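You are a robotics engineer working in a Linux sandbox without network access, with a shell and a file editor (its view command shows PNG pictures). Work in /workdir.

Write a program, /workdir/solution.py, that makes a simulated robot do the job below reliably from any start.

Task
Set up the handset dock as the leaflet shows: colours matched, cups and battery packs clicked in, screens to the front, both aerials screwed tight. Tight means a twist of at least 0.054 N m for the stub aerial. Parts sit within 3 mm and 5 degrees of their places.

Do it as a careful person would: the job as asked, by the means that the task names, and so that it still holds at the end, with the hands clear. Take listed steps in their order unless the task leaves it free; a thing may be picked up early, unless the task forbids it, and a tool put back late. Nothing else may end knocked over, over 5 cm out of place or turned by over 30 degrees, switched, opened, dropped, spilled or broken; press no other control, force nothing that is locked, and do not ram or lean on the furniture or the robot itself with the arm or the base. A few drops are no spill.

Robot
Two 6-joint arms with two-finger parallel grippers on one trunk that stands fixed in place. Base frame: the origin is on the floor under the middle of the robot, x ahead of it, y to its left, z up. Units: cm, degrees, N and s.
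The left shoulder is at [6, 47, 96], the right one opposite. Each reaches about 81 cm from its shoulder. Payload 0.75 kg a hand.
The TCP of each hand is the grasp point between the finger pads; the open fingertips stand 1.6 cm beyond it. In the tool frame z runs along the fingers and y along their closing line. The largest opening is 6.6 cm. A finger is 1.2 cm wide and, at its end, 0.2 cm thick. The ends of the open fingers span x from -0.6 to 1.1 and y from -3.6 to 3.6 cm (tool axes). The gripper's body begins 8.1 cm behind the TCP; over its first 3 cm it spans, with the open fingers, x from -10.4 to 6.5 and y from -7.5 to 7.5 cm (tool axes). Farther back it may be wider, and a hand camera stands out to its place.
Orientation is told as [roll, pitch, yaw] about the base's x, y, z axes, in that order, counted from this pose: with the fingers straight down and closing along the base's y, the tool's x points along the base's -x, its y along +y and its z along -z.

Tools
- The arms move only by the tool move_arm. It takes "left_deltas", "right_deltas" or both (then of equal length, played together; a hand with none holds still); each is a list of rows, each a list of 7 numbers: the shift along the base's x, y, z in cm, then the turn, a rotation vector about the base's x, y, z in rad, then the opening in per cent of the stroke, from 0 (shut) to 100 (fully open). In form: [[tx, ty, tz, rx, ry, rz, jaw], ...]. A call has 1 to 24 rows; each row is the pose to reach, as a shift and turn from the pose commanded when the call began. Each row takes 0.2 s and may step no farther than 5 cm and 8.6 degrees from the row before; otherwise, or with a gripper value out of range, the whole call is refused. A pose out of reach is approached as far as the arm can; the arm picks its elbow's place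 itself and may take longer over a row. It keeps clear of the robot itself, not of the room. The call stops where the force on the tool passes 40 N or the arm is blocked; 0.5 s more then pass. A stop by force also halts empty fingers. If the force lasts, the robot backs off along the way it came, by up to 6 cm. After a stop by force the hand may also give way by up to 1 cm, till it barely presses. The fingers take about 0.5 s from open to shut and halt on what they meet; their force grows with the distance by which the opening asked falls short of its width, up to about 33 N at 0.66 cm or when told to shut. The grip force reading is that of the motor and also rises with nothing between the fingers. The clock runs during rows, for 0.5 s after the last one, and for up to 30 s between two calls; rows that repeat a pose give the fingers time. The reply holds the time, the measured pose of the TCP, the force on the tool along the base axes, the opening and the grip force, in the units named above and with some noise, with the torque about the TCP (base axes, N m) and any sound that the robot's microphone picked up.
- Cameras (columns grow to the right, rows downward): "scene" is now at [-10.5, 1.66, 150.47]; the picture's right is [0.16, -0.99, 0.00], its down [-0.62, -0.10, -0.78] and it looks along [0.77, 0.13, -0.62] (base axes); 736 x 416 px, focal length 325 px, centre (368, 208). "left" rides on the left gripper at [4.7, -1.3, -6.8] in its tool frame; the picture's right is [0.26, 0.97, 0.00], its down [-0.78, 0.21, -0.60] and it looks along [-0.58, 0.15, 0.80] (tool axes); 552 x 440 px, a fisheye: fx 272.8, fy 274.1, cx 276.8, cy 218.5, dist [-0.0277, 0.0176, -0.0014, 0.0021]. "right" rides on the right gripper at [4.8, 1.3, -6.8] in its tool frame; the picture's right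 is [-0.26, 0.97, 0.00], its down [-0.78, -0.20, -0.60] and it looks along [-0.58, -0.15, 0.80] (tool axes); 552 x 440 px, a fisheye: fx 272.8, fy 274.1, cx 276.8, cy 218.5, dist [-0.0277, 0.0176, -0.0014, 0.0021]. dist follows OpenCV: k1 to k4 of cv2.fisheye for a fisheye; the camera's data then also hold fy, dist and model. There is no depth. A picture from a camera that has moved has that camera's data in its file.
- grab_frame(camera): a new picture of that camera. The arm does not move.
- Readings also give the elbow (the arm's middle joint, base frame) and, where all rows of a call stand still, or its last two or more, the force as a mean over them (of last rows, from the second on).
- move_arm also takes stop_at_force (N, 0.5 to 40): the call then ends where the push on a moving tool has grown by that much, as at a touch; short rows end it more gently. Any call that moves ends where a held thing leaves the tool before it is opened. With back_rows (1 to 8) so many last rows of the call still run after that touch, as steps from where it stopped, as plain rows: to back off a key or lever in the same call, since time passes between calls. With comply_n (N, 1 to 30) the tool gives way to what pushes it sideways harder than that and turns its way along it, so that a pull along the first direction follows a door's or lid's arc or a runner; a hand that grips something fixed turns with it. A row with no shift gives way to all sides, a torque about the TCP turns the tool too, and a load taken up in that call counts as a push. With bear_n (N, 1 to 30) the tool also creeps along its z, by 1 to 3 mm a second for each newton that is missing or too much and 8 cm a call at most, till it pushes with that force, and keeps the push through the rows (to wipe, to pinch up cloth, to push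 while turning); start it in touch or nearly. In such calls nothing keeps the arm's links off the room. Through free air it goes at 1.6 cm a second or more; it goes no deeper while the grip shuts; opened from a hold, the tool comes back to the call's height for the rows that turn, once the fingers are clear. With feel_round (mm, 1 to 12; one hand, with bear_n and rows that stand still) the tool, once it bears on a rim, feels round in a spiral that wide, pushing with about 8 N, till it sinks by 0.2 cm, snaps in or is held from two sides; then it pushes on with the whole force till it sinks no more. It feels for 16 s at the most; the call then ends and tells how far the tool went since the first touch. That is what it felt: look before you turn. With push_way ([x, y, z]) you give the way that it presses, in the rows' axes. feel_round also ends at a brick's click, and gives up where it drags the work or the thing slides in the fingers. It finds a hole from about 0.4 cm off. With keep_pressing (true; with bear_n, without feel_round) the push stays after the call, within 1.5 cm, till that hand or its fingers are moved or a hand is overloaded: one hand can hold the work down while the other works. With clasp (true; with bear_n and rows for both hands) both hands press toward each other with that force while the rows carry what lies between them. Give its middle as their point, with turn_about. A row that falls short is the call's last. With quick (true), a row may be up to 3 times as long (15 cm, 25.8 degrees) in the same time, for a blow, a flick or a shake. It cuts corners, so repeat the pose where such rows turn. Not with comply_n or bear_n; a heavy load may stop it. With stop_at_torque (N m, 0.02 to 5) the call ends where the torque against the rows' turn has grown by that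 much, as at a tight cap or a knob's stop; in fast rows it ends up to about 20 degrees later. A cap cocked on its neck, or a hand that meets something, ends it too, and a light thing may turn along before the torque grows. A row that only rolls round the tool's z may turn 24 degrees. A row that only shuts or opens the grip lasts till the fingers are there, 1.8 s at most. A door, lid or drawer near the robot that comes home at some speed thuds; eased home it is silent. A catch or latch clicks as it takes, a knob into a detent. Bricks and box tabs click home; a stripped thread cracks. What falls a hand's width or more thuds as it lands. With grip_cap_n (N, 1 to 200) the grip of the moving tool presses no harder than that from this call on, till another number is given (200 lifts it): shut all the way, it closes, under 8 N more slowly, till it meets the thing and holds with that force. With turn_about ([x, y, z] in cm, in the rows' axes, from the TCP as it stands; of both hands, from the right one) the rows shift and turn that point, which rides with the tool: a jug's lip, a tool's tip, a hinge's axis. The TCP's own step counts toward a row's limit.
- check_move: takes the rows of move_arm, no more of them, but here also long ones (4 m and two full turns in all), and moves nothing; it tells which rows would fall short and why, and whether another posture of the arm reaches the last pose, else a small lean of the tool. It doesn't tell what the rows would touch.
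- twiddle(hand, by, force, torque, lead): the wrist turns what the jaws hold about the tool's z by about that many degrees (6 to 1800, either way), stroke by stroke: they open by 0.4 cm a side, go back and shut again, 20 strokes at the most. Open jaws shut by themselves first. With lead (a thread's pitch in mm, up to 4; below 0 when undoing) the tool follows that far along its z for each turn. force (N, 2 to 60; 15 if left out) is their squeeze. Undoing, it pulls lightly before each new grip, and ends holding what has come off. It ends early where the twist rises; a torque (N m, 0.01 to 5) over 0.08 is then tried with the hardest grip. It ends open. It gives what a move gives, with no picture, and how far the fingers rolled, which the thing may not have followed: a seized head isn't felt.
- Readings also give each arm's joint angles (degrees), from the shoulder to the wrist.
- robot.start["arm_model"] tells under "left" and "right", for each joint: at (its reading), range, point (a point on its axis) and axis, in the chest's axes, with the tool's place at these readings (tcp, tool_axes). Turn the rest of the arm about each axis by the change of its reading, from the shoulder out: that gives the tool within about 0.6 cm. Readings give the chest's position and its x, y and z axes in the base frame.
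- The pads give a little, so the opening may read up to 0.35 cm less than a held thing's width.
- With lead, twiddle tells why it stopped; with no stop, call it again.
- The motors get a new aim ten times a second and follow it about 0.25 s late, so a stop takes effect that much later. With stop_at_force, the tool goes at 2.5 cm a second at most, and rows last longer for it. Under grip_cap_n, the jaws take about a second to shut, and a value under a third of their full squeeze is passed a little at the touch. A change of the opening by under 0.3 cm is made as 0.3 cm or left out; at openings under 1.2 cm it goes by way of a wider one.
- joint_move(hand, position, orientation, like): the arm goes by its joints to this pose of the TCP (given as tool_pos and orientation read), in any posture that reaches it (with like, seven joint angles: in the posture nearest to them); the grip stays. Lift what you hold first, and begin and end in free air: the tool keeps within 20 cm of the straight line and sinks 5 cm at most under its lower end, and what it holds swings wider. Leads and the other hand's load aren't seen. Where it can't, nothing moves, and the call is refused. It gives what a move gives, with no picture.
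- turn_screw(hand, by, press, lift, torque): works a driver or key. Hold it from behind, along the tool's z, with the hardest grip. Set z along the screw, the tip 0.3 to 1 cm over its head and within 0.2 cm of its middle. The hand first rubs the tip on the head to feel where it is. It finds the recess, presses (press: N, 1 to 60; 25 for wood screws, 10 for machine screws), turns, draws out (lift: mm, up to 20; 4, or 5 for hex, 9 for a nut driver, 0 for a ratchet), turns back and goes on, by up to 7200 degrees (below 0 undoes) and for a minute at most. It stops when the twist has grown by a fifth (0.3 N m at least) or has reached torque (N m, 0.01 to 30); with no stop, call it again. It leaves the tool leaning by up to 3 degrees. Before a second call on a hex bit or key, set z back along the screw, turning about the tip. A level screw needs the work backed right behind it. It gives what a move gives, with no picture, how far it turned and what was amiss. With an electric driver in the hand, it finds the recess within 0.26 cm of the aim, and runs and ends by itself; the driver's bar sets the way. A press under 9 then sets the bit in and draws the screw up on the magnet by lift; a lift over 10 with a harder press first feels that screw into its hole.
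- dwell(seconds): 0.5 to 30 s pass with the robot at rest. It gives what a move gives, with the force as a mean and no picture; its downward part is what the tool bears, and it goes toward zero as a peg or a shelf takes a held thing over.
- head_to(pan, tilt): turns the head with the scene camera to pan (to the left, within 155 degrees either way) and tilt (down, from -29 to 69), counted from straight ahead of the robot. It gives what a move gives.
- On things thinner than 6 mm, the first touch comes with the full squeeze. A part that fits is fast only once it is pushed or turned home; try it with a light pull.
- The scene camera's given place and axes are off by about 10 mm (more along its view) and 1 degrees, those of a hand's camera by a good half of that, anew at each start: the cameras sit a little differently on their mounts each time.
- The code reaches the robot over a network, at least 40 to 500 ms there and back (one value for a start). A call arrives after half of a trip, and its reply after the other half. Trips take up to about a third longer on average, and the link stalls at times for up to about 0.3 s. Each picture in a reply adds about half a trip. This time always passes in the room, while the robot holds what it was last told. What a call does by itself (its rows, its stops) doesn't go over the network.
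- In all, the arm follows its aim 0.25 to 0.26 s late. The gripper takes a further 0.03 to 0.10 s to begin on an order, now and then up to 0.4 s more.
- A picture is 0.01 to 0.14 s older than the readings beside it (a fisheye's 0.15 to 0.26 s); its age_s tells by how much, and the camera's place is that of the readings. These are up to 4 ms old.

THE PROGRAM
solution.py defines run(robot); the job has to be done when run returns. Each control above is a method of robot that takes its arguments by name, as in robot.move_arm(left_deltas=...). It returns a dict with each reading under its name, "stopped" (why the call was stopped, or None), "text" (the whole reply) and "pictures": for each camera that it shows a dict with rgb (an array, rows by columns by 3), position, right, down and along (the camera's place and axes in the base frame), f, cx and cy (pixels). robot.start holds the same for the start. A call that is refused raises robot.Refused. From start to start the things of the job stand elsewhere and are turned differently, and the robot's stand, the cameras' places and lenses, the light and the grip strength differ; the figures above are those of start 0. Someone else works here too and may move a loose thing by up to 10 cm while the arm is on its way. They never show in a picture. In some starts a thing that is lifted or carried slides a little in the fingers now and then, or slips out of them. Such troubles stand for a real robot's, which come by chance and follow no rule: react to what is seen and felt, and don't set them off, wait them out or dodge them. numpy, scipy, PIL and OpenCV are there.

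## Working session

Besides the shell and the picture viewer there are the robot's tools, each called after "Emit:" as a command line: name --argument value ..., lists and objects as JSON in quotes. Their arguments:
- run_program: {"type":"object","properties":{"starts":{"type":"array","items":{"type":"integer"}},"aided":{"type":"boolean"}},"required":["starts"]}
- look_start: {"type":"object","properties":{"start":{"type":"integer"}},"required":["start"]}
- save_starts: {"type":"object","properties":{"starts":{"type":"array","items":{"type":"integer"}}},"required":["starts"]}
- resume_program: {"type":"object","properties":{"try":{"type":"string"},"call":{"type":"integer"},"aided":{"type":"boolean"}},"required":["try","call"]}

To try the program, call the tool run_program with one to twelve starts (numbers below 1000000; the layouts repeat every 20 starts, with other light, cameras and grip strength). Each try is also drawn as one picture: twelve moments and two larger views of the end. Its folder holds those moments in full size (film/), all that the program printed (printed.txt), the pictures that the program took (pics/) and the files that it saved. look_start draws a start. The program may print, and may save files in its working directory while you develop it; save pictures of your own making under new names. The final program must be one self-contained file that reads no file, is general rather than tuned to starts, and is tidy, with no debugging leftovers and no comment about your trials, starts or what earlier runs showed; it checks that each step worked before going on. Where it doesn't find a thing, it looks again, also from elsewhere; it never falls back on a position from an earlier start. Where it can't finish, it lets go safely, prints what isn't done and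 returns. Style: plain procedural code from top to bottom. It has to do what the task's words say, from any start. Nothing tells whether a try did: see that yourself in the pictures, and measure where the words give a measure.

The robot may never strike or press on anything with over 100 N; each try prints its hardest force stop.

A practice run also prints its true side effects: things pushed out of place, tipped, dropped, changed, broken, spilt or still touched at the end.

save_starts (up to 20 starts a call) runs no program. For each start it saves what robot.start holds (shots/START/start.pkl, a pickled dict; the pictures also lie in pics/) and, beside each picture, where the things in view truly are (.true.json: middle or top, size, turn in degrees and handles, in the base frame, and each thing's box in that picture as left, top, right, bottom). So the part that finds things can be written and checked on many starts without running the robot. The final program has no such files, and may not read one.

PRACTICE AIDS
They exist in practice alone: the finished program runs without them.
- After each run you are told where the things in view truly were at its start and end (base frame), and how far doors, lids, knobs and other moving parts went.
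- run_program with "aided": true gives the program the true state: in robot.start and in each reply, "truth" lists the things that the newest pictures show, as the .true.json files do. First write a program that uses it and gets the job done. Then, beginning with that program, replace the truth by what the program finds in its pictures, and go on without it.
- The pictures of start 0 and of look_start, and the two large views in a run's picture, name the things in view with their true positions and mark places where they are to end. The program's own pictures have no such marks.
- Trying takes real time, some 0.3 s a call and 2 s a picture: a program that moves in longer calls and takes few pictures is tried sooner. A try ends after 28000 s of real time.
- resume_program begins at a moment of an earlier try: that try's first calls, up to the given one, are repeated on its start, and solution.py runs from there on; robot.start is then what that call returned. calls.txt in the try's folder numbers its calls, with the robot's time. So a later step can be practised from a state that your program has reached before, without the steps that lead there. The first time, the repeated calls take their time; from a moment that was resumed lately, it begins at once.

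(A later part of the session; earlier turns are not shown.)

```bash
cd /workdir && ls && wc -l src/* && cat dev/mk.sh && cat src/e_c_job.py
```

```text
dev
keep
pics
runs
shots
solution.py
src
start0
summ.py
   162 src/a_base.py
   227 src/b_shapes.py
   485 src/c_vision.py
   425 src/d_motion.py
   119 src/dev.py
   166 src/e_a_plan.py
   270 src/e_b_handle.py
   215 src/e_bb_seat.py
   277 src/e_c_job.py
    68 src/x_stress.py
  2414 total
# usage: mk.sh [job file] ; "final" strips the DEV lines
cd /workdir/src
if [ "$1" = final ]; then cat a_base.py b_shapes.py c_vision.py d_motion.py e_*.py | grep -v '# DEV$' > ../solution.py
else cat a_base.py dev.py b_shapes.py c_vision.py d_motion.py e_*.py $1 > ../solution.py; fi
cd ..; python3 -c "import solution" && wc -l solution.py


# ---------------------------------------------------------------- the steps

def cup_seat(colour):
    return where(THINGS["dock"]) @ shift(0, BAYS[colour], DOCK_TOP - POCKET_DEPTH)


def handset_seat(colour):
    return cup_seat(colour) @ shift(0, 0, CUP_FLOOR)


def pack_seat(handset, proud=PACK_PROUD):
    """Where the pack lies in the handset; before it is clicked in, it stands proud."""
    return where(handset) @ shift(BAY_FLOOR + proud, 0, BAY_MIDDLE)


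def stylus_seat(colour):
    return where(THINGS["dock"]) @ shift(-3.6, BAYS[colour] - 5, DOCK_TOP - HOLE_DEPTH)


def aerial_seat(side):
    return where(THINGS["dock"]) @ shift(*STUDS[side], DOCK_TOP + NUT_HEIGHT)


def nearest_loose(kind, place, penalty=0):
    """The loose thing of this kind that is nearest to the place; each failed grasp counts as so many cm more."""
    def remoteness(thing):
        return penalty * len(thing["failed"]) + (norm(centre(thing) - place) if is_placed(thing) else 200)
    return min((thing for thing in of_kind(kind) if thing["on"] is None), key=remoteness)


def fit_cup(colour):
    """Clicks the cup into its pocket."""
    cup, dock = THINGS[colour + " cup"], THINGS["dock"]

    def seat():
        return cup_seat(colour), cup_seat(colour)
    held = fetch(cup, lambda: cup_seat(colour), dock)
    if held is None:
        return False
    hand, grasp, _ = held
    clicks = LINK["clicks"]
    for corner in corners_to_try(hand, seat()[1]):
        dev_note("ATTEMPT", cup["name"], hand, corner)  # DEV
        is_in = slip_in(hand, cup, seat, np.array([1.9, 3.1]), POCKET_DEPTH, corner, dock, 2.6, 0.6)
        if is_in and LINK["clicks"] == clicks:
            press_home(hand, cup, seat)
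        if LINK["clicks"] > clicks:
            let_go(hand, cup, grasp["jaw"], "dock")
            set_pose(cup, cup_seat(colour))
            return True
        rise(hand, 3)
    give_up(hand, cup, grasp)
    return False


def lies_open(handset):
    return where(handset)[2, 0] > 0.99


def set_on_board(handset, up):
    """Sets the handset down at a free spot of the board with this axis up."""
    poses = free_stations(handset)[0]
    poses = poses[poses[:, 2, :3] @ up > 0.9]
    if not len(poses):
        return False
    middles = apply(poses, handset["middle"])
    goal = poses[(np.abs(np.abs(middles[:, 1]) - 27) + 0.3 * norm(middles - centre(handset))
                  + 3 * norm(poses[:, :3, 1] - where(handset)[:3, 1])).argmin()]
    held = fetch(handset, lambda: goal)
    if held is not None:
        put_down(held[0], handset, goal, held[1]["jaw"])
    return held is not None and is_placed(handset)


def lay_pack(handset):
    """Lays a pack loosely into the handset's bay, which no hand can reach well enough once the handset stands."""
    pack = nearest_loose("pack", centre(handset), 10)
    if not is_placed(pack) and not find(pack):
        return False
    if not (lies_open(handset) and plan(pack, pack_seat(handset))) and not set_on_board(handset, X):
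        return False

    def seat():
        return pack_seat(handset, 0), pack_seat(handset, 0) @ turn(Y, 90)
    held = fetch(pack, lambda: pack_seat(handset) if lies_open(handset) else None, handset)
    if held is None:
        return False
    hand, grasp, _ = held
    for corner in corners_to_try(hand, seat()[1]):
        dev_note("ATTEMPT", pack["name"], hand, corner)  # DEV
        if slip_in(hand, pack, seat, np.array([3.02, 1.8]), 1.3 - BAY_FLOOR, corner, handset, 1.0, 1.2):
            let_go(hand, pack, grasp["jaw"], handset["name"])
            return has_stayed(hand, pack, lambda: pack_seat(handset), leeway(0.2, 3), [0.6, 0.35, 0.35])
        rise(hand, 3)
        if not is_placed(handset):
            break
    give_up(hand, pack, grasp)
    return False


def fit_handset(colour):
    """Stands the handset, with a pack lying in it, in its cup."""
    handset, dock = THINGS[colour + " handset"], THINGS["dock"]
    if not is_placed(handset) and not find(handset):
        return False
    if not riders(handset) and not lay_pack(handset):
        return False

    def seat():
        return handset_seat(colour), handset_seat(colour)
    held = fetch(handset, lambda: handset_seat(colour) if riders(handset) else None, dock)
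    if held is None:
        return False
    hand, grasp, _ = held
    if not lower_into(hand, handset, seat, CUP_HEIGHT - CUP_FLOOR, 0.15 * X):
        give_up(hand, handset, grasp)
        return False
    let_go(hand, handset, grasp["jaw"], "dock")
    return has_stayed(hand, handset, lambda: handset_seat(colour), leeway([0.2, 0.15, 0.2], [1, 2, 2]), [1.2, 0.8, 0.6])


def pinch(handset):
    """Pinches the standing handset from front and back. Tells whether its pack has clicked in."""
    if not riders(handset) or (is_refuted(THINGS["dock"]) and not relocate_dock()):
        return False
    move = plan_pinch(handset) if is_placed(handset) or find(handset) else None
    if move is None or not riders(handset) or where(handset)[2, 2] < 0.9:
        return False
    hand, entry, pose, height = move
    pack, clicks, thickness, level = riders(handset)[0], LINK["clicks"], WIDEST, (where(handset) @ entry)[2, 3] + height
    if come_down(hand, THINGS[handset["on"] or handset["name"]], lambda: where(handset) @ entry, height, WIDEST):
        for depth in (0, 0.4):
            settle(hand, lifted(where(handset) @ pose, -depth), 0.2, 4, upright=1)
            grip(hand, 4.6)
            grip(hand, 0, grip_cap_n=10)
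            grip(hand, 0, grip_cap_n=200)
            thickness = opening(hand)
            dev_note("PINCH", thickness, between(where(handset) @ pose, tool(hand), PAD))  # DEV
            grip(hand, 4.6)
            if LINK["clicks"] > clicks or thickness < CLICKED_THICKNESS:
                break
        settle(hand, where(handset) @ entry, 0.5, 1)
        grip(hand, WIDEST)
    rise(hand, level - tool(hand)[2, 3])
    if thickness < CLICKED_THICKNESS - 0.5:
        forget(pack)
        attach(handset, None)
    elif LINK["clicks"] > clicks or thickness < CLICKED_THICKNESS:
        set_pose(pack, pack_seat(handset, 0))
    return is_clicked(pack)


def click_pack(colour):
    """Clicks the pack into the handset in its cup; if that can't be done there, takes the handset out for it."""
    handset = THINGS[colour + " handset"]
    if not any(is_clicked(pack) for pack in riders(handset)):
        if handset["on"] != "dock" and not persist(fit_handset, colour):
            return False
        if not (pinch(handset) or pinch(handset) or (riders(handset) and set_on_board(handset, Z) and pinch(handset))):
            return False
    return handset["on"] == "dock" or persist(fit_handset, colour)


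def fit_stylus(colour):
    """Stands the stylus in its hole."""
    stylus, dock = THINGS[colour + " stylus"], THINGS["dock"]
    held = fetch(stylus, lambda: stylus_seat(colour), dock)
    if held is None:
        return False
    hand, grasp, stop = held
    spin = turn(Z, np.degrees(between(stylus_seat(colour), stop)[5]))

    def seat():
        return stylus_seat(colour) @ spin, stylus_seat(colour)
    if not lower_into(hand, stylus, seat, HOLE_DEPTH):
        give_up(hand, stylus, grasp)
        return False
    let_go(hand, stylus, grasp["jaw"], "dock")
    return has_stayed(hand, stylus, lambda: seat()[0], leeway([0.3, 0.3, 0.4], [3, 3, 0.1]), [1.3, 1.3, 0.6])


def fit_aerial(side):
    """Sets an aerial on the stud and screws it tight."""
    dock = THINGS["dock"]
    is_taken = any(aerial["on"] == "dock" and norm(centre(aerial) - aerial_seat(side)[:3, 3]) < 8
                   for aerial in of_kind("aerial"))
    if is_taken or not relocate_dock():
        return False
    aerial = nearest_loose("aerial", aerial_seat(side)[:3, 3])
    held = fetch(aerial, lambda: aerial_seat(side), dock)
    if held is None:
        return False
    hand, grasp, stop = held
    spin = turn(Z, np.degrees(between(aerial_seat(side), stop)[5]))

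    def seat():
        return aerial_seat(side) @ spin, aerial_seat(side)
    if not set_on_stud(hand, aerial, seat):
        give_up(hand, aerial, grasp)
        return False
    held_at = inv(aerial["at"])
    aerial.update(turns=0, strokes=[])
    attach(aerial, "dock")
    for _ in range(3):
        if screw_down(hand, aerial, seat, held_at):
            set_pose(aerial, seat()[0])
            print(f"The {side} aerial took a twist of about {tightness(aerial):.2f} N m.")
            return True
        relocate_dock()
        if not has_stayed(hand, aerial, lambda: lifted(seat()[0], THREAD_LENGTH / 2),
                          leeway([0.2, 0.2, 0.3], [2, 2, 0.1]), [1, 1, 0.7]):
            break
        height = hover_height(aerial, seat()[0], seat()[0] @ held_at)
        if not come_down(hand, dock, lambda: lifted(seat()[0], THREAD_LENGTH) @ held_at, height, grasp["jaw"]):
            break
    return False


# ---------------------------------------------------------------- the job

def wake(robot):
    LINK.update(robot=robot, reading=robot.start, clicks=0)
    add_kit()
    dev_wrap(robot)  # DEV
    for hand in HANDS:
        ARM[hand] = dict(base=SHOULDER[hand], offset=np.zeros(6), mount=MOUNT[hand], aim=sensed(hand), astray=True,
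                         bias=np.zeros(6), jaw=WIDEST)
        if hand not in robot.start["pictures"]: continue  # DEV
        ARM[hand]["given_mount"] = inv(tool(hand)) @ given_pose(robot.start["pictures"][hand])


def survey():
    """Finds the dock, calibrates the arms on it and looks for all parts. Tells whether work can begin."""
    for hand in HANDS:
        set_aim(hand, PARKED)
    dock = find_dock()
    if dock is None:
        return False
    for hand in HANDS:
        ARM[hand]["base"] = ARM[hand]["stand"] = inv(dock) @ SHOULDER[hand]
    pictures = []
    for hand, side in zip(HANDS, (1, -1)):
        if not calibrate(hand):
            return False
        for x, y in ((-10, 16), (2, 24), (2, 35), (-9, 32)):
            pictures += look_at(np.array([x, side * y, 2.0]), [hand], (27, 34), pictures[-1:], steep=3)
        park(hand)
    for kind in ("handset", "cup", "stylus", "pack", "aerial"):
        for thing in of_kind(kind):
            thing["is_doubtful"] = search(thing, pictures) < 0.25
    dev_note("survey", *[f"\n   {thing['name']} {thing['is_doubtful']} {is_placed(thing) and centre(thing)}" for thing in parts()])  # DEV
    LINK["working"] = True  # DEV
    return all(find(thing) for thing in parts() if thing["is_doubtful"])


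def persist(step, *arguments):
    """Tries a step till it is done, but not for ever."""
    return any(step(*arguments) for _ in range(5))


def run(robot):
    steps = [("finding the dock and its parts", survey)]
    for kind, step in (("cup", fit_cup), ("handset", fit_handset), ("handset's pack", click_pack)):
        steps += [(f"the {colour} {kind}", step, colour) for colour in ("green", "blue", "yellow")]
    steps += [(f"the {colour} stylus", fit_stylus, colour) for colour in ("green", "yellow", "blue")]
    steps += [(f"the {side} aerial", fit_aerial, side) for side in STUDS]
    wake(robot)
    dev_resume(robot, steps)  # DEV
    while steps and persist(*steps[0][1:]):
        dev_step(steps)  # DEV
        steps.pop(0)
    for hand in HANDS:
        park(hand)
    dev_end(steps)  # DEV
    print("Not done: " + ", ".join(step[0] for step in steps) if steps else "The dock is set up.")
```

```bash
cd /workdir && cat src/e_bb_seat.py && cat src/dev.py
```

```text
# ---------------------------------------------------------------- seating parts

# Where to aim at a socket, one go after another.
HOPS = [np.zeros(3)] * 3 + [apply(turn(Z, 140 * k), (0.2 + 0.02 * k) * X) for k in range(9)]


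def socket_error(thing, goal, socket, point=(0, 0, 0)):
    """How far the thing is from its goal, in the socket's axes: the shift at a point of the socket, and the turn."""
    return between(np.eye(4), inv(socket) @ where(thing) @ inv(goal) @ socket, point)


def corners_to_try(hand, socket):
    """The socket's corners, first the one that is nearest to the arm's shoulder."""
    return np.sign(apply(inv(socket), ARM[hand]["base"][:3, 3])[:2]) * np.array([(1, 1), (-1, -1), (1, -1), (-1, 1)])


def slip_in(hand, thing, seat, half, depth, corner, host, firmly, overshoot):
    """Brings a box-shaped plug into its socket: a corner dips in, slides to the socket's corner, and the rest follows.

    seat() gives the thing's goal and the socket: the middle of its floor, with z up. Tells whether the plug went in.
    """
    outward = np.r_[corner, 0]
    tip = outward * np.r_[half, 0]

    def aim(lean, inset, height):
        goal, socket = seat()
        step = np.r_[height * Z - inset * outward, np.cross(Z, outward / np.r_[half, 1]) * 0.15 * lean]
        return socket @ moved(np.eye(4), step, tip) @ inv(socket) @ goal @ inv(thing["at"])

    def push(lean, inset, height, down, aside):
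        socket = seat()[1]
        nudge(hand, aim(lean, inset, height), socket[:3, :3] @ (aside * outward - down * Z), apply(socket, tip), rest=1)
        dev_seat(f"push {lean} {inset} {height:.2f} {down} {aside}", hand, thing, seat, tip)  # DEV

    descend(hand, aim(1, 0.35, depth + 0.7), 0.2)
    if not inspect(hand, thing, host):
        return False
    point = apply(inv(aim(1, 0.35, depth)) @ seat()[1], tip + depth * Z)
    settle(hand, aim(1, 0.35, depth + 0.3), 0.15, 6, point)
    dev_seat("hover", hand, thing, seat, tip)  # DEV
    for height, down in ((depth - 0.05, 0), (depth - 0.3, 0), (depth - 0.35, 2.5)):
        push(1, 0.35, height, down, 0)
    for aside in firmly * np.array([0.3, 0.6, 1]):
        push(1, 0, depth - 0.45, 3, aside)
        if (socket_error(thing, *seat(), tip)[:2] * corner).max() > overshoot:
            return False
    for lean in (0.5, 0):
        push(lean, 0, depth - 0.5, 3.5, 0.75 * firmly)
    push(0, 0, depth - 0.68, 4, 0)
    return socket_error(thing, *seat())[2] < depth - 0.2


def press_home(hand, thing, seat):
    """Presses the held thing straight down, harder and harder, till it clicks."""
    clicks, righting = LINK["clicks"], np.zeros(6)
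    for force in range(7, 32, 4):
        goal, socket = seat()
        target = goal @ inv(thing["at"])
        went = nudge(hand, moved(target, righting, socket[:3, 3]), -force * Z, socket[:3, 3], rest=2)
        dev_seat(f"press {force}", hand, thing, seat)  # DEV
        if LINK["clicks"] > clicks or not went:
            break
        righting[3:] += 0.7 * between(tool(hand), target)[3:]
    return LINK["clicks"] > clicks


def over_seat(thing, seat, height, aside):
    """The tool pose that holds the thing so high over its seat and so far aside."""
    goal, socket = seat()
    return socket @ shift(*(height * Z + aside)) @ inv(socket) @ goal @ inv(thing["at"])


def sinks_to(hand, thing, seat, height, aside, forces):
    """Lowers the held thing with these pushes (N) in turn. Tells whether it came down to this height over its seat."""
    for force in forces:
        nudge(hand, over_seat(thing, seat, height, aside), -force * Z, where(thing)[:3, 3])
        dev_seat(f"lower {height:.2f} {force}", hand, thing, seat)  # DEV
        if socket_error(thing, *seat())[2] < height + 0.3:
            return True
    return False


def hover(hand, thing, seat, rim, aside):
    """Holds the thing just over a rim that is so high over its seat on the dock. Tells whether all looks right."""
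    descend(hand, over_seat(thing, seat, rim + 0.6, aside), 0.2)
    if not inspect(hand, thing, THINGS["dock"]):
        return False
    settle(hand, over_seat(thing, seat, rim + 0.35, aside), 0.1, 6, thing["at"][:3, 3], 0.3)
    dev_seat("hover", hand, thing, seat)  # DEV
    return True


def pass_rim(hand, thing, seat, rim):
    """Lowers the held thing past a rim that is so high over its seat on the dock. Tells whether it got by.

    Where it comes down on the rim, the next go makes up for how far off it came, and later ones feel about.
    """
    allowance = np.zeros(3)
    for hop in HOPS:
        dev_note("ATTEMPT", thing["name"], hand, hop, allowance)  # DEV
        if not hover(hand, thing, seat, rim, hop + allowance):
            return False
        if sinks_to(hand, thing, seat, rim - 0.48, hop + allowance, (0, 1.5, 2 if thing["is_rod"] else 4)):
            return True
        error = socket_error(thing, *seat())[:3]
        allowance = np.clip(allowance - (error - hop) * [0.7, 0.7, 0], -0.35, 0.35)
        rise(hand, max(rim + 0.8 - error[2], 0.3))
    return False


def lower_into(hand, thing, seat, depth, inside=np.zeros(3)):
    """Lowers the held thing into a socket so deep, keeping so far aside once in. Tells whether it got to the floor."""
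    for _ in range(3):
        if not pass_rim(hand, thing, seat, depth):
            break
        heights = np.linspace(depth - 0.5, 0, 2 + int(depth / 1.2))[1:]
        if all(sinks_to(hand, thing, seat, height, inside, (0, 3, 7)) for height in heights):
            return sinks_to(hand, thing, seat, 0, np.zeros(3), [4]) or holds(hand, thing)
        if thing["is_rod"] and socket_error(thing, *seat())[2] < depth - 1:
            return True
        rise(hand, depth + 0.8 - socket_error(thing, *seat())[2])
    return False


def set_on_stud(hand, aerial, seat):
    """Feels the stud's top with the edge of the held aerial's foot, then lowers the aerial on to it.

    Tells whether it has sunk below that top, into the thread.
    """
    top = STUD_HEIGHT - NUT_HEIGHT
    for side in (1, -1, 1, -1):
        aside = 0.5 * side * unit(tool(hand)[:3, 1] @ seat()[1][:3, :3] * [1, 1, 0])
        if not hover(hand, aerial, seat, top, aside):
            break
        for force in (0, 1.5):
            sinks_to(hand, aerial, seat, top - 0.48, aside, [force])
        felt, level = socket_error(aerial, *seat())[2], LINK["reading"][hand + "_tool_pos"][2]
        dev_note("FELT", felt, level)  # DEV
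        rise(hand, 0.8)
        if abs(felt - top) > 0.37:
            continue
        if not pass_rim(hand, aerial, seat, felt):
            break
        sinks_to(hand, aerial, seat, felt - 0.5, socket_error(aerial, *seat())[:3] * [1, 1, 0], [1.5])
        if not inspect(hand, aerial, THINGS["dock"]):
            break
        drop = level - LINK["reading"][hand + "_tool_pos"][2]
        dev_seat(f"drop {drop:.2f} ON", hand, aerial, seat)  # DEV
        if 0.22 < drop < 0.65 and norm(socket_error(aerial, *seat())[:2]) < 0.35:
            return True
        rise(hand, 1)
    return False


def twist(hand):
    """The torque (N m) about the upright line through the pads, as the motors reckon it."""
    lever = links(sensed(hand))[2][:3, :3] @ PAD / 100
    return LINK["reading"][hand + "_moment"][2] - np.cross(lever, LINK["reading"][hand + "_contact_force"])[2]


def tightness(aerial):
    """How much more twist the last strokes past the thread's end took than those before it; 0 if they are too few."""
    free = [torque for turns, torque in aerial["strokes"] if turns < THREAD_TURNS - 0.02]
    past = [torque for turns, torque in aerial["strokes"] if turns > THREAD_TURNS + 0.05]
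    return np.mean(past[-5:]) - np.mean(free[-4:]) if len(past) >= 3 else 0


def screw_down(hand, aerial, seat, held_at):
    """Turns the aerial that stands on its stud between the fingers, stroke by stroke, and lets go.

    Tells whether it is down on the stud's nut and tight: its twist is well over what is asked for, or the hardest
    grip has slid a whole turn round it, which takes more than that.
    """
    home = seat()[1][:3, 3]
    start, width = (value[0] for value in free_arcs(hand, aerial, seat()[0], dict(pose=held_at[None])))
    start = (start + 180) % 360 - 180
    dev_note("arc", start, width)  # DEV

    def angle():
        return np.degrees(between(seat()[0] @ held_at, tool(hand))[5])

    def arc(last, pace=7):
        turns = turn(Z, np.linspace(angle(), last, 2 + int(abs(last - angle()) / pace)))
        return lifted(seat()[0], THREAD_LENGTH) @ turns @ held_at

    # A leaning hand tends to drag the dock along: it goes slowly and, till the last turn, bears against the drift.
    slowly = 2.2 / max(norm(held_at[:2, 2]), 0.32)
    misses, is_tight, most_turns = 0, False, max(aerial["turns"], THREAD_TURNS) + 1.5
    while not is_tight and misses < 2 and aerial["turns"] < most_turns:
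        is_loose = aerial["turns"] < THREAD_TURNS - 1
        grip(hand, 0, grip_cap_n=28)
        if not is_loose:
            grip(hand, 0, grip_cap_n=200)
        before, drift = angle(), np.clip(seat()[1][:3, 3] - home, -1, 1) * [0.5, 0.5, 0] * is_loose
        sweep(hand, shift(*-drift) @ arc(start - width, slowly), -1.5 * Z)
        misses = misses + 1 if opening(hand) < 0.8 or before - angle() < 5 else 0
        if not misses:
            aerial["turns"] += (before - angle()) / 360
            aerial["strokes"].append((aerial["turns"], twist(hand)))
        dev_note("stroke", before, angle(), 360 * aerial["turns"], 0, twist(hand), tightness(aerial), opening(hand), drift, LINK["reading"][hand + "_finger_force"])  # DEV
        grip(hand, STROKE_JAW)
        picture = dict(look(hand), pinned=True)
        misses += 2 * (not is_in_place(picture, THINGS["dock"]))
        set_pose(aerial, lifted(seat()[0], THREAD_LENGTH * max(1 - aerial["turns"] / THREAD_TURNS, 0)))
        track(picture, aerial, leeway([0.1, 0.1, 0.3], [2, 2, 0.1]))
        is_down = socket_error(aerial, *seat())[2] < 0.25 and not misses
        is_tight = is_down and (tightness(aerial) > 1.5 * TIGHT or aerial["turns"] > THREAD_TURNS + 1.1)
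        dev_seat("free", hand, aerial, seat)  # DEV
        if not is_tight and misses < 2:
            sweep(hand, arc(start), rest=1)
            settle(hand, arc(start)[-1], 0.2, 2)
    rise(hand, hover_height(aerial, where(aerial), tool(hand)))
    return is_tight


import pickle as _pk, time as _tm, os as _os
np.set_printoptions(suppress=True, linewidth=220, precision=2)
DEV = dict(n=0, calls=0, fits=0)


def dev_note(*a):
    a = [round(float(x), 2) if isinstance(x, (float, np.floating)) else x for x in a]
    open('log.txt', 'a').write(f"[{DEV['calls']} {LINK['reading']['t']:.0f}s cpu{_tm.process_time():.0f}] " + ' '.join(map(str, a)) + '\n')


def dev_state():
    return dict(ARM={h: dict(a) for h, a in ARM.items()}, things={n: {k: t[k] for k in t if k not in ('low', 'high', 'outline', 'paint', 'tint', 'is_rod', 'planes', 'owner', 'middle', 'half')} for n, t in THINGS.items()},
                link={k: v for k, v in LINK.items() if k not in ('robot', 'reading', 'pattern')}, reading={k: v for k, v in LINK['reading'].items() if k not in ('pictures', 'text', 'truth', 'arm_model')}, calls=DEV['calls'])


def dev_picture(camera, picture):
    DEV['calls'] += 1
    picture['id'] = (DEV['calls'], camera)
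    _pk.dump((DEV['calls'], dev_state()), open('states.pkl', 'ab'))


def dev_fit(pictures, movable, poses, steps):
    DEV['fits'] += 1
    _pk.dump(dict(n=DEV['fits'], pics=[(p.get('id'), p['pose']) for p in pictures], names=[t['name'] for t, _ in movable], prior=[w for _, w in movable], poses=poses, steps=steps, state=dev_state()), open('fits.pkl', 'ab'))
    dev_note('    fit', DEV['fits'], [p.get('id', (0,))[0] for p in pictures], *[f"| {t['name']} {t['support']:.2f} {t['shown']:.0f} {s[:3]} {np.degrees(s[3:]).round(1)}" for (t, _), s in zip(movable, steps)],
             'cam', steps[len(movable), :3], np.degrees(steps[len(movable), 3:]).round(1))
    if len(pictures) == 1 and pictures[0].get('id', (0,))[0] == DEV['calls'] and LINK.get('working'):
        for t, _ in movable:
            dev_truth(t)


_STD = ('tool_pos', 'orientation', 'contact_force', 'mean force', 'moment', 'finger_gap', 'finger_force', 'joint angles', 'elbow', 'joints allow')


def dev_call(name, arguments, reply):
    DEV['calls'] += 1
    odd = [l for l in reply['text'].split('\n') if l and not any(s in l for s in _STD) and not l.startswith(('t:', 'chest', 'head pan', 'truth', 'stops so far'))]
    if odd or reply['stopped']:
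        dev_note('  !!', name, reply['stopped'], odd)
    h = arguments.get('hand') or ('left' if 'left_deltas' in arguments else 'right')
    if 'aim' in ARM.get(h, {}):
        _pk.dump(dict(n=DEV['calls'], h=h, name=name, q=sensed(h), tool=tool(h), bias=ARM[h]['bias'], before=ARM[h]['aim'], rows=arguments.get(h + '_deltas'),
                      F=reply.get(h + '_mean force', reply[h + '_contact_force']), M=reply[h + '_moment'], gap=opening(h), t=reply['t']), open('calls.pkl', 'ab'))


def dev_part(tag, hand, thing, goal, point=(0, 0, 0)):
    e = between(np.eye(4), inv(goal) @ where(thing), point)
    r = LINK['reading']
    dev_note('      ', tag, e[:3], np.degrees(e[3:]).round(1), 'F', np.round(r.get(hand + '_mean force', r[hand + '_contact_force'])), 'M', r[hand + '_moment'], 'gap', opening(hand))


def dev_step(steps):
    dev_note('DONE', steps[0][0])
    _pk.dump((DEV['calls'], len(steps) - 1, dev_state()), open('steps.pkl', 'ab'))


def dev_end(steps):
    dev_note('END', [s[0] for s in steps])
    for hand in HANDS if LINK.get('working') else ():
        pics = look_at(np.array([0, 0, 8.0]), [hand], (30, 38), [])
        for t in DEV.get('truth') or []:
            dev_note('   final', t['name'], t['centre'] - LINK.get('origin', np.zeros(3)), 'yaw', t.get('yaw', 0) + 90, 'tilt', t.get('tilt'))
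        park(hand)


def dev_resume(robot, steps):
    """On a resumed try, takes up the state that was saved at the end of the step with the same clock reading."""
    if robot.start.get('t', 0) < 5:
        return
    import glob
    best = None
    for path in sorted(p for p in glob.glob('/workdir/runs/*/steps.pkl') if p.split('/')[3] >= '022'):
        f = open(path, 'rb')
        try:
            while True:
                n, left, s = _pk.load(f)
                miss = sum(norm(np.subtract(s['reading'][h + '_tool_pos'], robot.start[h + '_tool_pos'])) for h in HANDS) + 0.05 * abs(s['reading']['t'] - robot.start['t'])
                if best is None or miss < best[0]:
                    best = miss, path, n, left, s
        except EOFError:
            pass
    miss, path, n, left, s = best
    ARM.update(s['ARM']); LINK.update(s['link'], robot=robot); DEV['calls'] = n
    dev_note('RESUMED', path, n, miss)
    for name, t in s['things'].items():
        THINGS[name].update(t)
    del steps[:len(steps) - left]


def dev_seat(tag, hand, thing, seat, point=(0, 0, 0)):
    e = socket_error(thing, *seat(), point)
    r = LINK['reading']
    dev_note('      ', tag, e[:3], np.degrees(e[3:]).round(1), 'F', np.round(r.get(hand + '_mean force', r[hand + '_contact_force'])), 'gap', opening(hand))


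def dev_wrap(robot):
    plain = robot.grab_frame

    def grab_frame(camera):
        r = plain(camera=camera)
        DEV['truth'] = r.get('truth')
        for t in DEV['truth'] or []:
            if t['name'] == 'charging dock' and 'origin' not in LINK:
                LINK['origin'] = np.array([t['centre'][0], t['centre'][1], 75.6])
        return r
    robot.grab_frame = grab_frame
    for t in robot.start.get('truth') or []:
        if t['name'] == 'charging dock' and 'origin' not in LINK:
            LINK['origin'] = np.array([t['centre'][0], t['centre'][1], 75.6])


def dev_truth(thing, tag=''):
    name = {'pack': 'battery pack', 'aerial': 'stub aerial', 'fixture': 'charging dock'}.get(thing['kind'], thing['name'])
    found = [t for t in DEV.get('truth') or [] if t['name'] == name]
    if found and 'origin' in LINK and is_placed(thing):
        t = min(found, key=lambda t: norm(t['centre'] - LINK['origin'] - centre(thing)))
        dev_note('      TRUTH', tag, thing['name'], t['centre'] - LINK['origin'], 'mine-true', centre(thing) - t['centre'] + LINK['origin'], 'yaw', t['yaw'] + 90, 'tilt', t.get('tilt'))
```

```bash
cd /workdir && cat src/a_base.py src/b_shapes.py
```

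```text
"""Sets up the handset dock as its leaflet shows.

The dock is found with the scene camera and then serves to calibrate both arms and their
cameras. All poses are told in the frame in which the dock stood at first: the origin on the
board under its middle, x to its back, y to bay A, z up. Lengths are in cm, angles in rad.
"""
from functools import partial

import cv2
import numpy as np
from scipy.linalg import block_diag
from scipy.optimize import least_squares
from scipy.spatial import ConvexHull
from scipy.spatial.transform import Rotation

HANDS = ("left", "right")
X, Y, Z = np.eye(3)
RANDOM = np.random.default_rng(1)
LINK = {}      # the robot and its last readings
ARM = {}       # for each hand: calibration, commanded joints and opening
THINGS = {}    # every thing by its name: its shape and where it is
cv2.setNumThreads(1)


# ---------------------------------------------------------------- frames

def frame(axes=np.eye(3), place=(0, 0, 0)):
    axes, place = np.asarray(axes, float), np.asarray(place, float)
    pose = np.zeros(np.broadcast_shapes(axes.shape[:-2], place.shape[:-1]) + (4, 4))
    pose[..., :3, :3], pose[..., :3, 3], pose[..., 3, 3] = axes, place, 1
    return pose


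def shift(*place):
    return frame(place=place)


def rot(vector):
    vector = np.asarray(vector, float)
    return Rotation.from_rotvec(vector.reshape(-1, 3)).as_matrix().reshape(vector.shape + (3,))


def turn(axis, degrees):
    return frame(rot(np.multiply.outer(np.radians(degrees), axis)))


def inv(pose):
    back = np.swapaxes(pose[..., :3, :3], -1, -2)
    return frame(back, -(back @ pose[..., :3, 3:])[..., 0])


def apply(pose, points):
    points = np.asarray(points, float)
    if points.ndim == 1:
        return pose[..., :3, :3] @ points + pose[..., :3, 3]
    return points @ np.swapaxes(pose[..., :3, :3], -1, -2) + pose[..., None, :3, 3]


def moved(pose, step, pivot):
    """The pose shifted by step[:3] and turned by the vector step[3:] about the pivot."""
    step = np.asarray(step, float)
    axes = rot(step[..., 3:])
    return frame(axes, step[..., :3] + pivot - (axes @ np.asarray(pivot, float)[..., None])[..., 0]) @ pose


def lifted(pose, height):
    return frame(place=np.multiply.outer(height, Z)) @ pose


def between(first, second, point=(0, 0, 0)):
    """The shift of a point that rides on the pose, and the turn, from the first pose to the second."""
    swing = Rotation.from_matrix(second[:3, :3] @ first[:3, :3].T).as_rotvec()
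    return np.r_[apply(second, point) - apply(first, point), swing]


def norm(vector):
    return np.linalg.norm(vector, axis=-1)


def unit(vector):
    return vector / (norm(vector)[..., None] + 1e-12)


def grid(*axes):
    return np.stack(np.meshgrid(*axes, indexing="ij"), -1).reshape(-1, len(axes))


# ---------------------------------------------------------------- the arms

SHOULDER = {"left": shift(6, 47, 96), "right": shift(6, -47, 96)}
JOINT_SIGNS = {"left": np.array([-1, 1, 1, -1, 1, -1]), "right": np.ones(6)}
UPPER_ARM, FOREARM, HAND_LENGTH = np.array([5.955, 0, 30]), 30.0, 19.98
STRAIGHT_DOWN = np.diag([-1.0, 1, -1])
MOUNT = {"left": frame(rot([-0.5435, -0.4187, 1.2644]), [4.667, -1.242, -6.841]),
         "right": frame(rot([-0.4479, -0.5825, 1.7594]), [4.674, 1.295, -6.809])}
STIFFNESS = np.array([55, 220, 220, 48, 60, 24])               # N m / rad
PLAY = np.radians([0.26, 0.7, 0.33, 0.1, 0.08, 0.18])          # how far each joint trails its aim
SAG = np.radians([0, 0.022, 0.017, 0.029, 0.02, 0])            # how far it sags for each cm of lever
CLOSE_ENOUGH = np.radians([0.05, 0.08, 0.08, 0.15, 0.12, 0.2])
PARKED = np.radians([0, -22, 103, 0, 80, 0])
WIDEST = 6.6
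PAD = np.array([0.2, 0, 1.0])                                  # where the pads bear, in tool axes
FINGER = np.array([[1.68, 0.43, 0.03, 0.5], [-1, 1.33, 0.28, 1.45], [-3, 2.0, 0.47, 2.3],
                   [-5, 2.68, 0.66, 3.9], [-8.1, 2.68, 0.3, 3.9]])   # z, half width, inner and outer face


def links(joints):
    """Elbow, wrist and tool pose as seen from the shoulder."""
    def about(axis, k):
        return rot(joints[..., k, None] * axis)
    axes = about(Z, 0) @ about(Y, 1)
    elbow = axes @ UPPER_ARM
    axes = axes @ about(Y, 2)
    wrist = elbow + FOREARM * axes[..., 2]
    axes = axes @ about(Z, 3) @ about(Y, 4) @ about(Z, 5)
    return elbow, wrist, frame(axes, wrist + HAND_LENGTH * axes[..., 2])


def solve_joints(pose, is_reached=False):
    """Joint angles for a tool pose as seen from the shoulder; nan where it is out of reach."""
    wrist = pose[..., :3, 3] - HAND_LENGTH * pose[..., :3, 2]
    upper, kink = norm(UPPER_ARM), np.arctan2(UPPER_ARM[0], UPPER_ARM[2])
    cosine = (norm(wrist) ** 2 - upper ** 2 - FOREARM ** 2) / (2 * upper * FOREARM)
    bend = np.arccos(np.clip(cosine, -1, 1))
    waist = np.arctan2(wrist[..., 1], wrist[..., 0])
    lift = (np.arctan2(norm(wrist[..., :2]), wrist[..., 2]) - kink
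            - np.arctan2(FOREARM * np.sin(bend), upper + FOREARM * np.cos(bend)))
    forearm = rot(waist[..., None] * Z) @ rot((lift + bend + kink)[..., None] * Y)
    rest = np.swapaxes(forearm, -1, -2) @ pose[..., :3, :3]
    joints = np.stack([waist, lift, bend + kink, np.arctan2(rest[..., 1, 2], rest[..., 0, 2]),
                       np.arccos(np.clip(rest[..., 2, 2], -1, 1)), np.arctan2(rest[..., 2, 1], -rest[..., 2, 0])], -1)
    return np.where((np.abs(cosine)[..., None] <= 1) | is_reached, joints, np.nan)


def sensed(hand):
    """The joint angles that the motors report."""
    reading = LINK["reading"]
    axes = Rotation.from_euler("xyz", reading[hand + "_orientation"], degrees=True).as_matrix() @ STRAIGHT_DOWN
    return solve_joints(inv(SHOULDER[hand]) @ frame(axes, reading[hand + "_tool_pos"]), True)


def tool(hand, joints=None):
    """Where the tool truly is when the motors report these joint angles."""
    joints = sensed(hand) if joints is None else joints
    return ARM[hand]["base"] @ links(joints + ARM[hand]["offset"])[2]


def joints_for(hand, pose):
    return solve_joints(inv(ARM[hand]["base"]) @ pose) - ARM[hand]["offset"]


def strain(joints, straightest=35):
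    """A cost that grows towards the joints' limits and the stretched arm, and is infinite beyond."""
    angle = np.degrees(joints)
    lowest, highest = np.array([-100, -90, straightest, -165, 20, -165]), np.array([100, 66, 150, 165, 112, 165])
    margin = np.minimum(angle - lowest, highest - angle)
    cost = (np.maximum(1 - margin / [10, 6, 25, 25, 15, 20], 0) ** 2).sum(-1)
    return np.where((margin >= 0).all(-1), cost, np.inf)


def opening(hand):
    return LINK["reading"][hand + "_finger_gap"]


# ---------------------------------------------------------------- the kit

PAINT = dict(blue=(42, 70, 118), green=(42, 92, 58), yellow=(140, 115, 40), black=(34, 35, 36), orange=(180, 110, 62),
             grey=(60, 64, 69), hole=(16, 16, 17), brass=(125, 105, 48), wood=(128, 115, 87), table=(122, 117, 88),
             panel=(40, 38, 32), screen=(85, 95, 80), window=(70, 32, 32))
TINTS = ("other", "blue", "green", "yellow", "black", "orange")
BAYS = {"blue": 11.0, "green": 1.0, "yellow": -9.0}
STUDS = {"left": (4.43, 14.8), "right": (4.43, -14.8)}
DOCK_TOP, POCKET_DEPTH, CUP_FLOOR, BAY_FLOOR, NUT_HEIGHT, STUD_HEIGHT = 2.92, 0.68, 0.8, 0.36, 0.28, 1.05
HOLE_DEPTH, CUP_HEIGHT, BAY_MIDDLE, PACK_PROUD, THREAD_LENGTH = 2.22, 4.2, 7.21, 0.45, 0.45
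HANDSET_THICKNESS, THREAD_TURNS = 2.6, 4
CLICKED_THICKNESS = 3.47     # the most that the grip reads across a handset whose pack is in
TIGHT = 0.054                # the twist (N m) that an aerial must have taken
BOARD_LOW, BOARD_HIGH, BOARD_THICKNESS = np.array([-18.5, -43]), np.array([11.5, 43]), 0.6


def box(xs, ys, zs, bevel=0):
    """The corners of a box with these bounds and with its edges bevelled."""
    points = grid(xs, ys, zs)
    inward = np.sign(points.mean(0) - points)
    return np.vstack([points + bevel * inward * (1 - axis) for axis in np.eye(3)])


def rod(x, y, *profile, sides=24):
    """The corners of an upright rod that has these heights and radii."""
    angles = 2 * np.pi * np.arange(sides) / sides
    return np.array([[x + radius * np.cos(angle), y + radius * np.sin(angle), z]
                     for z, radius in profile for angle in angles])


def label(xs, ys, zs, facing):
    """The corners of a patch of paint, which is taken as a very flat pyramid."""
    return np.vstack([grid(xs, ys, zs), grid(xs, ys, zs).mean(0) + 0.02 * facing])


def dock_solids():
    top, floor = DOCK_TOP, DOCK_TOP - POCKET_DEPTH
    solids = [(box((side * 6, side * 1.95), (-16.5, 16.5), (0, top)), "grey") for side in (-1, 1)]
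    cuts = [-16.5] + sorted(y + side * 3.14 for y in BAYS.values() for side in (-1, 1)) + [16.5]
    solids += [(box((-1.95, 1.95), cuts[k:k + 2], (0, floor if k % 2 else top)), "grey") for k in range(7)]
    for colour, y in BAYS.items():
        solids += [(label((-5.02, -2.38), (y - 4.1, y + 3.13), [top], Z), colour),
                   (rod(-3.6, y - 5, (top, 0.42), (top + 0.01, 0), sides=12), "hole")]
        solids += [(label((-0.31, 0.31), (y + k - 0.16, y + k + 0.16), [floor], Z), "brass") for k in (-0.8, 0, 0.8)]
    for x, y in STUDS.values():
        solids += [(rod(x, y, (top, 0.55), (top + NUT_HEIGHT, 0.55), sides=6), "brass"),
                   (rod(x, y, (top, 0.22), (top + STUD_HEIGHT, 0.22), sides=12), "brass")]
    return solids


def cup_solids(colour):
    solids = [box((-1.9, 1.9), (-3.1, 3.1), (0, CUP_FLOOR), 0.08), box((-1.9, -1.52), (-2.68, 2.68), (CUP_FLOOR, 2.57)),
              np.vstack([box((1.9, inner), (-2.68, 2.68), (CUP_FLOOR, top))
                         for inner, top in ((1.38, 3.95), (1.6, 4.2))])]
    solids += [np.vstack([box((-1.9, 1.9), (side * 3.1, side * inner), (CUP_FLOOR, top))
                          for inner, top in ((2.68, 3.95), (2.88, 4.2))])
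               for side in (-1, 1)]
    return [(points, colour) for points in solids]


def handset_solids(colour):
    solids = [box((-1.3, 1.3), (-2.58, 2.58), ends, 0.15) for ends in ((0, 4.09), (10.33, 13))]
    solids += [box((-1.3, 1.3), (side * 2.58, side * 1.89), (0.3, 12.7), 0.1) for side in (-1, 1)]
    solids += [box((-1.3, BAY_FLOOR), (-2.58, 2.58), (0.3, 12.7), 0.14)]
    return [(points, colour) for points in solids] + [
        (label([BAY_FLOOR], (-1.59, 1.59), (4.39, 10), X), "black"),
        (label([1.3], (-0.91, 0.91), (10.72, 11.35), X), "orange"),
        (label([-1.3], (-2.33, 2.33), (0.7, 12.33), -X), "panel"),
        (label([-1.32], (-2.02, 2.02), (7.35, 12), -X), "screen"),
        (label((-0.68, 0.68), (-1.68, 1.68), [13], Z), "window")]


def pack_solids():
    return [(box((0, 1.2), (-1.8, 1.8), (-3.02, 3.02), 0.08), "black"),
            (box((1, 1.8), (-2.09, 2.09), (-3.29, 3.29), 0.09), "black"),
            (label([1.8], (-0.93, 0.93), (2.29, 3.21), X), "orange")]


def stylus_solids(colour):
    return [(rod(0, 0, (0, 0.2), (0.5, 0.36), (8.4, 0.36)), colour),
            (rod(0, 0, (8.4, 0.52), (9.8, 0.52), (10, 0.33)), colour)]


def aerial_solids():
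    return [(rod(0, 0, (0, 0.79), (1.45, 0.79)), "black"),
            (rod(0, 0, (1.45, 0.68), (8.85, 0.48), (9.2, 0.27)), "black")]


def outline(hull):
    """Rows for points along the edges of a convex solid: place, direction, and the normals of the two faces there."""
    rows = [np.zeros((0, 12))]
    for facet, k in grid(np.arange(len(hull.simplices)), np.arange(3)):
        normals = hull.equations[[facet, hull.neighbors[facet, k]], :3]
        if facet < hull.neighbors[facet, k] and norm(normals[0] - normals[1]) > 0.2:
            start, end = hull.points[np.delete(hull.simplices[facet], k)]
            axis = np.abs(end - start).argmax()
            spacing = max(0.2, np.ptp(hull.points, axis=0).max() / 100)
            low, high = sorted([start[axis] / spacing + 0.37, end[axis] / spacing + 0.37])
            shares = ((np.arange(np.ceil(low), high) - 0.37) * spacing - start[axis]) / (end - start)[axis]
            rest = np.r_[(end - start) / norm(end - start), normals.ravel()]
            rows.append(np.c_[start + np.outer(shares, end - start), np.tile(rest, (len(shares), 1))])
    return np.vstack(rows)


def add_thing(name, kind, solids):
    """Enters a thing that is made of convex solids, each given by its corners and its paint."""
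    hulls, paints = [ConvexHull(points) for points, _ in solids], [paint for _, paint in solids]
    planes = [np.unique(hull.equations.round(6), axis=0) for hull in hulls]
    edges = np.vstack([outline(hull) for hull in hulls])
    _, distinct = np.unique(np.c_[edges[:, :3], edges[:, 6:9] + edges[:, 9:]].round(3), axis=0, return_index=True)
    low, high = np.array([hull.min_bound for hull in hulls]), np.array([hull.max_bound for hull in hulls])
    THINGS[name] = dict(
        name=name, kind=kind, is_rod=kind in ("stylus", "aerial"), low=low, high=high,
        middle=(low.min(0) + high.max(0)) / 2, half=(high.max(0) - low.min(0)) / 2,
        planes=np.vstack(planes), owner=np.repeat(np.arange(len(planes)), [len(some) for some in planes]),
        outline=edges[distinct], paint=np.log(np.array([PAINT[paint] for paint in paints]) + 10.0),
        tint=np.array([TINTS.index(paint) if paint in TINTS else 0 for paint in paints]),
        on=None, at=None, last_seen=None, is_doubtful=False, failed=[])


def add_kit():
    add_thing("table", "ground", [(box((-22, 50), (-65, 65), (-3, -BOARD_THICKNESS)), "table")])
    add_thing("board", "ground", [(box(*zip(BOARD_LOW, BOARD_HIGH), (-BOARD_THICKNESS, 0)), "wood")])
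    add_thing("rack", "fixture", [(box((-12, -9), (-38.5, -22.5), (0, 2.15)), "wood")])
    add_thing("dock", "fixture", dock_solids())
    for thing in THINGS.values():
        thing["at"] = np.eye(4)
    for colour in BAYS:
        add_thing(colour + " handset", "handset", handset_solids(colour))
        add_thing(colour + " cup", "cup", cup_solids(colour))
        add_thing(colour + " stylus", "stylus", stylus_solids(colour))
    for number in "123":
        add_thing("pack " + number, "pack", pack_solids())
    for number in "12":
        add_thing("aerial " + number, "aerial", aerial_solids())


def of_kind(*kinds):
    return [thing for thing in THINGS.values() if thing["kind"] in kinds]


def parts():
    return of_kind("handset", "cup", "stylus", "pack", "aerial")


def anchor(name):
    """The pose of what a thing rides on: a hand, another thing, or (None) the room."""
    if name in HANDS:
        return tool(name)
    return np.eye(4) if name is None else where(THINGS[name])


def where(thing):
    return anchor(thing["on"]) @ thing["at"]


def set_pose(thing, pose):
    thing["at"] = inv(anchor(thing["on"])) @ pose


def attach(thing, name, pose=None):
    pose = where(thing) if pose is None else pose
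    thing["on"] = name
    set_pose(thing, pose)


def rides_on(thing, name):
    return thing["on"] == name or (thing["on"] in THINGS and rides_on(THINGS[thing["on"]], name))


def is_placed(thing):
    return thing["at"] is not None and (thing["on"] not in THINGS or is_placed(THINGS[thing["on"]]))


def placed():
    return [thing for thing in THINGS.values() if is_placed(thing)]


def centre(thing):
    return apply(where(thing), thing["middle"])


def corners(thing):
    return thing["middle"] + thing["half"] * grid(*[(-1, 1)] * 3)


def riders(thing):
    return [other for other in THINGS.values() if other["on"] == thing["name"]]


def is_clicked(pack):
    return pack["on"] in THINGS and pack["at"][0, 3] < BAY_FLOOR + PACK_PROUD / 2


def overhang(thing, poses):
    """How far what rides on the thing reaches below the thing itself in these poses."""
    points = np.vstack([corners(thing)] + [apply(other["at"], corners(other)) for other in riders(thing)])
    heights = apply(poses, points)[..., 2]
    return heights[..., :8].min(-1) - heights.min(-1)


def ground_height(places):
    """The height of the table, the board or the dock under these places."""
    on_board = ((places[..., :2] > BOARD_LOW) & (places[..., :2] < BOARD_HIGH)).all(-1)
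    on_dock = (np.abs(apply(inv(where(THINGS["dock"])), places)[..., :2]) < THINGS["dock"]["half"][:2]).all(-1)
    return np.where(on_dock, DOCK_TOP, np.where(on_board, 0, -BOARD_THICKNESS))


# For each kind, the ways it can rest: which of its axes then points up, and what it costs to set it down so.
RESTS = dict(handset=[(X, 0.0), (Z, 0.5), (-X, 0.2), (Y, None), (-Y, None)],
             cup=[(Z, 0.0), (Y, 0.3), (-Y, 0.3), (X, 0.3), (-X, 0.3), (-Z, None)],
             pack=[(X, 0.0), (-X, None), (Z, 1.0), (-Z, 1.0)],
             aerial=[(Z, 0.5), (X, None)],
             stylus=[(Z, None), (X, 1.0)])


def resting(thing, up, places):
    """Poses of the thing with this axis up and its middle over the places (x, y, yaw in degrees)."""
    tip = np.cross(up, Z) * np.pi / 2 if abs(up @ Z) < 0.5 else X * np.pi * (up @ Z < 0)
    spots = places * [1, 1, 0]
    spots[:, 2] = ground_height(spots) + abs(up @ thing["half"])
    if thing["kind"] == "stylus" and up @ Z > 0.5:
        spots[:, 2] += 0.4
    poses = frame(place=spots) @ turn(Z, places[:, 2]) @ frame(rot(tip)) @ shift(*-thing["middle"])
    return lifted(poses, overhang(thing, poses))
```

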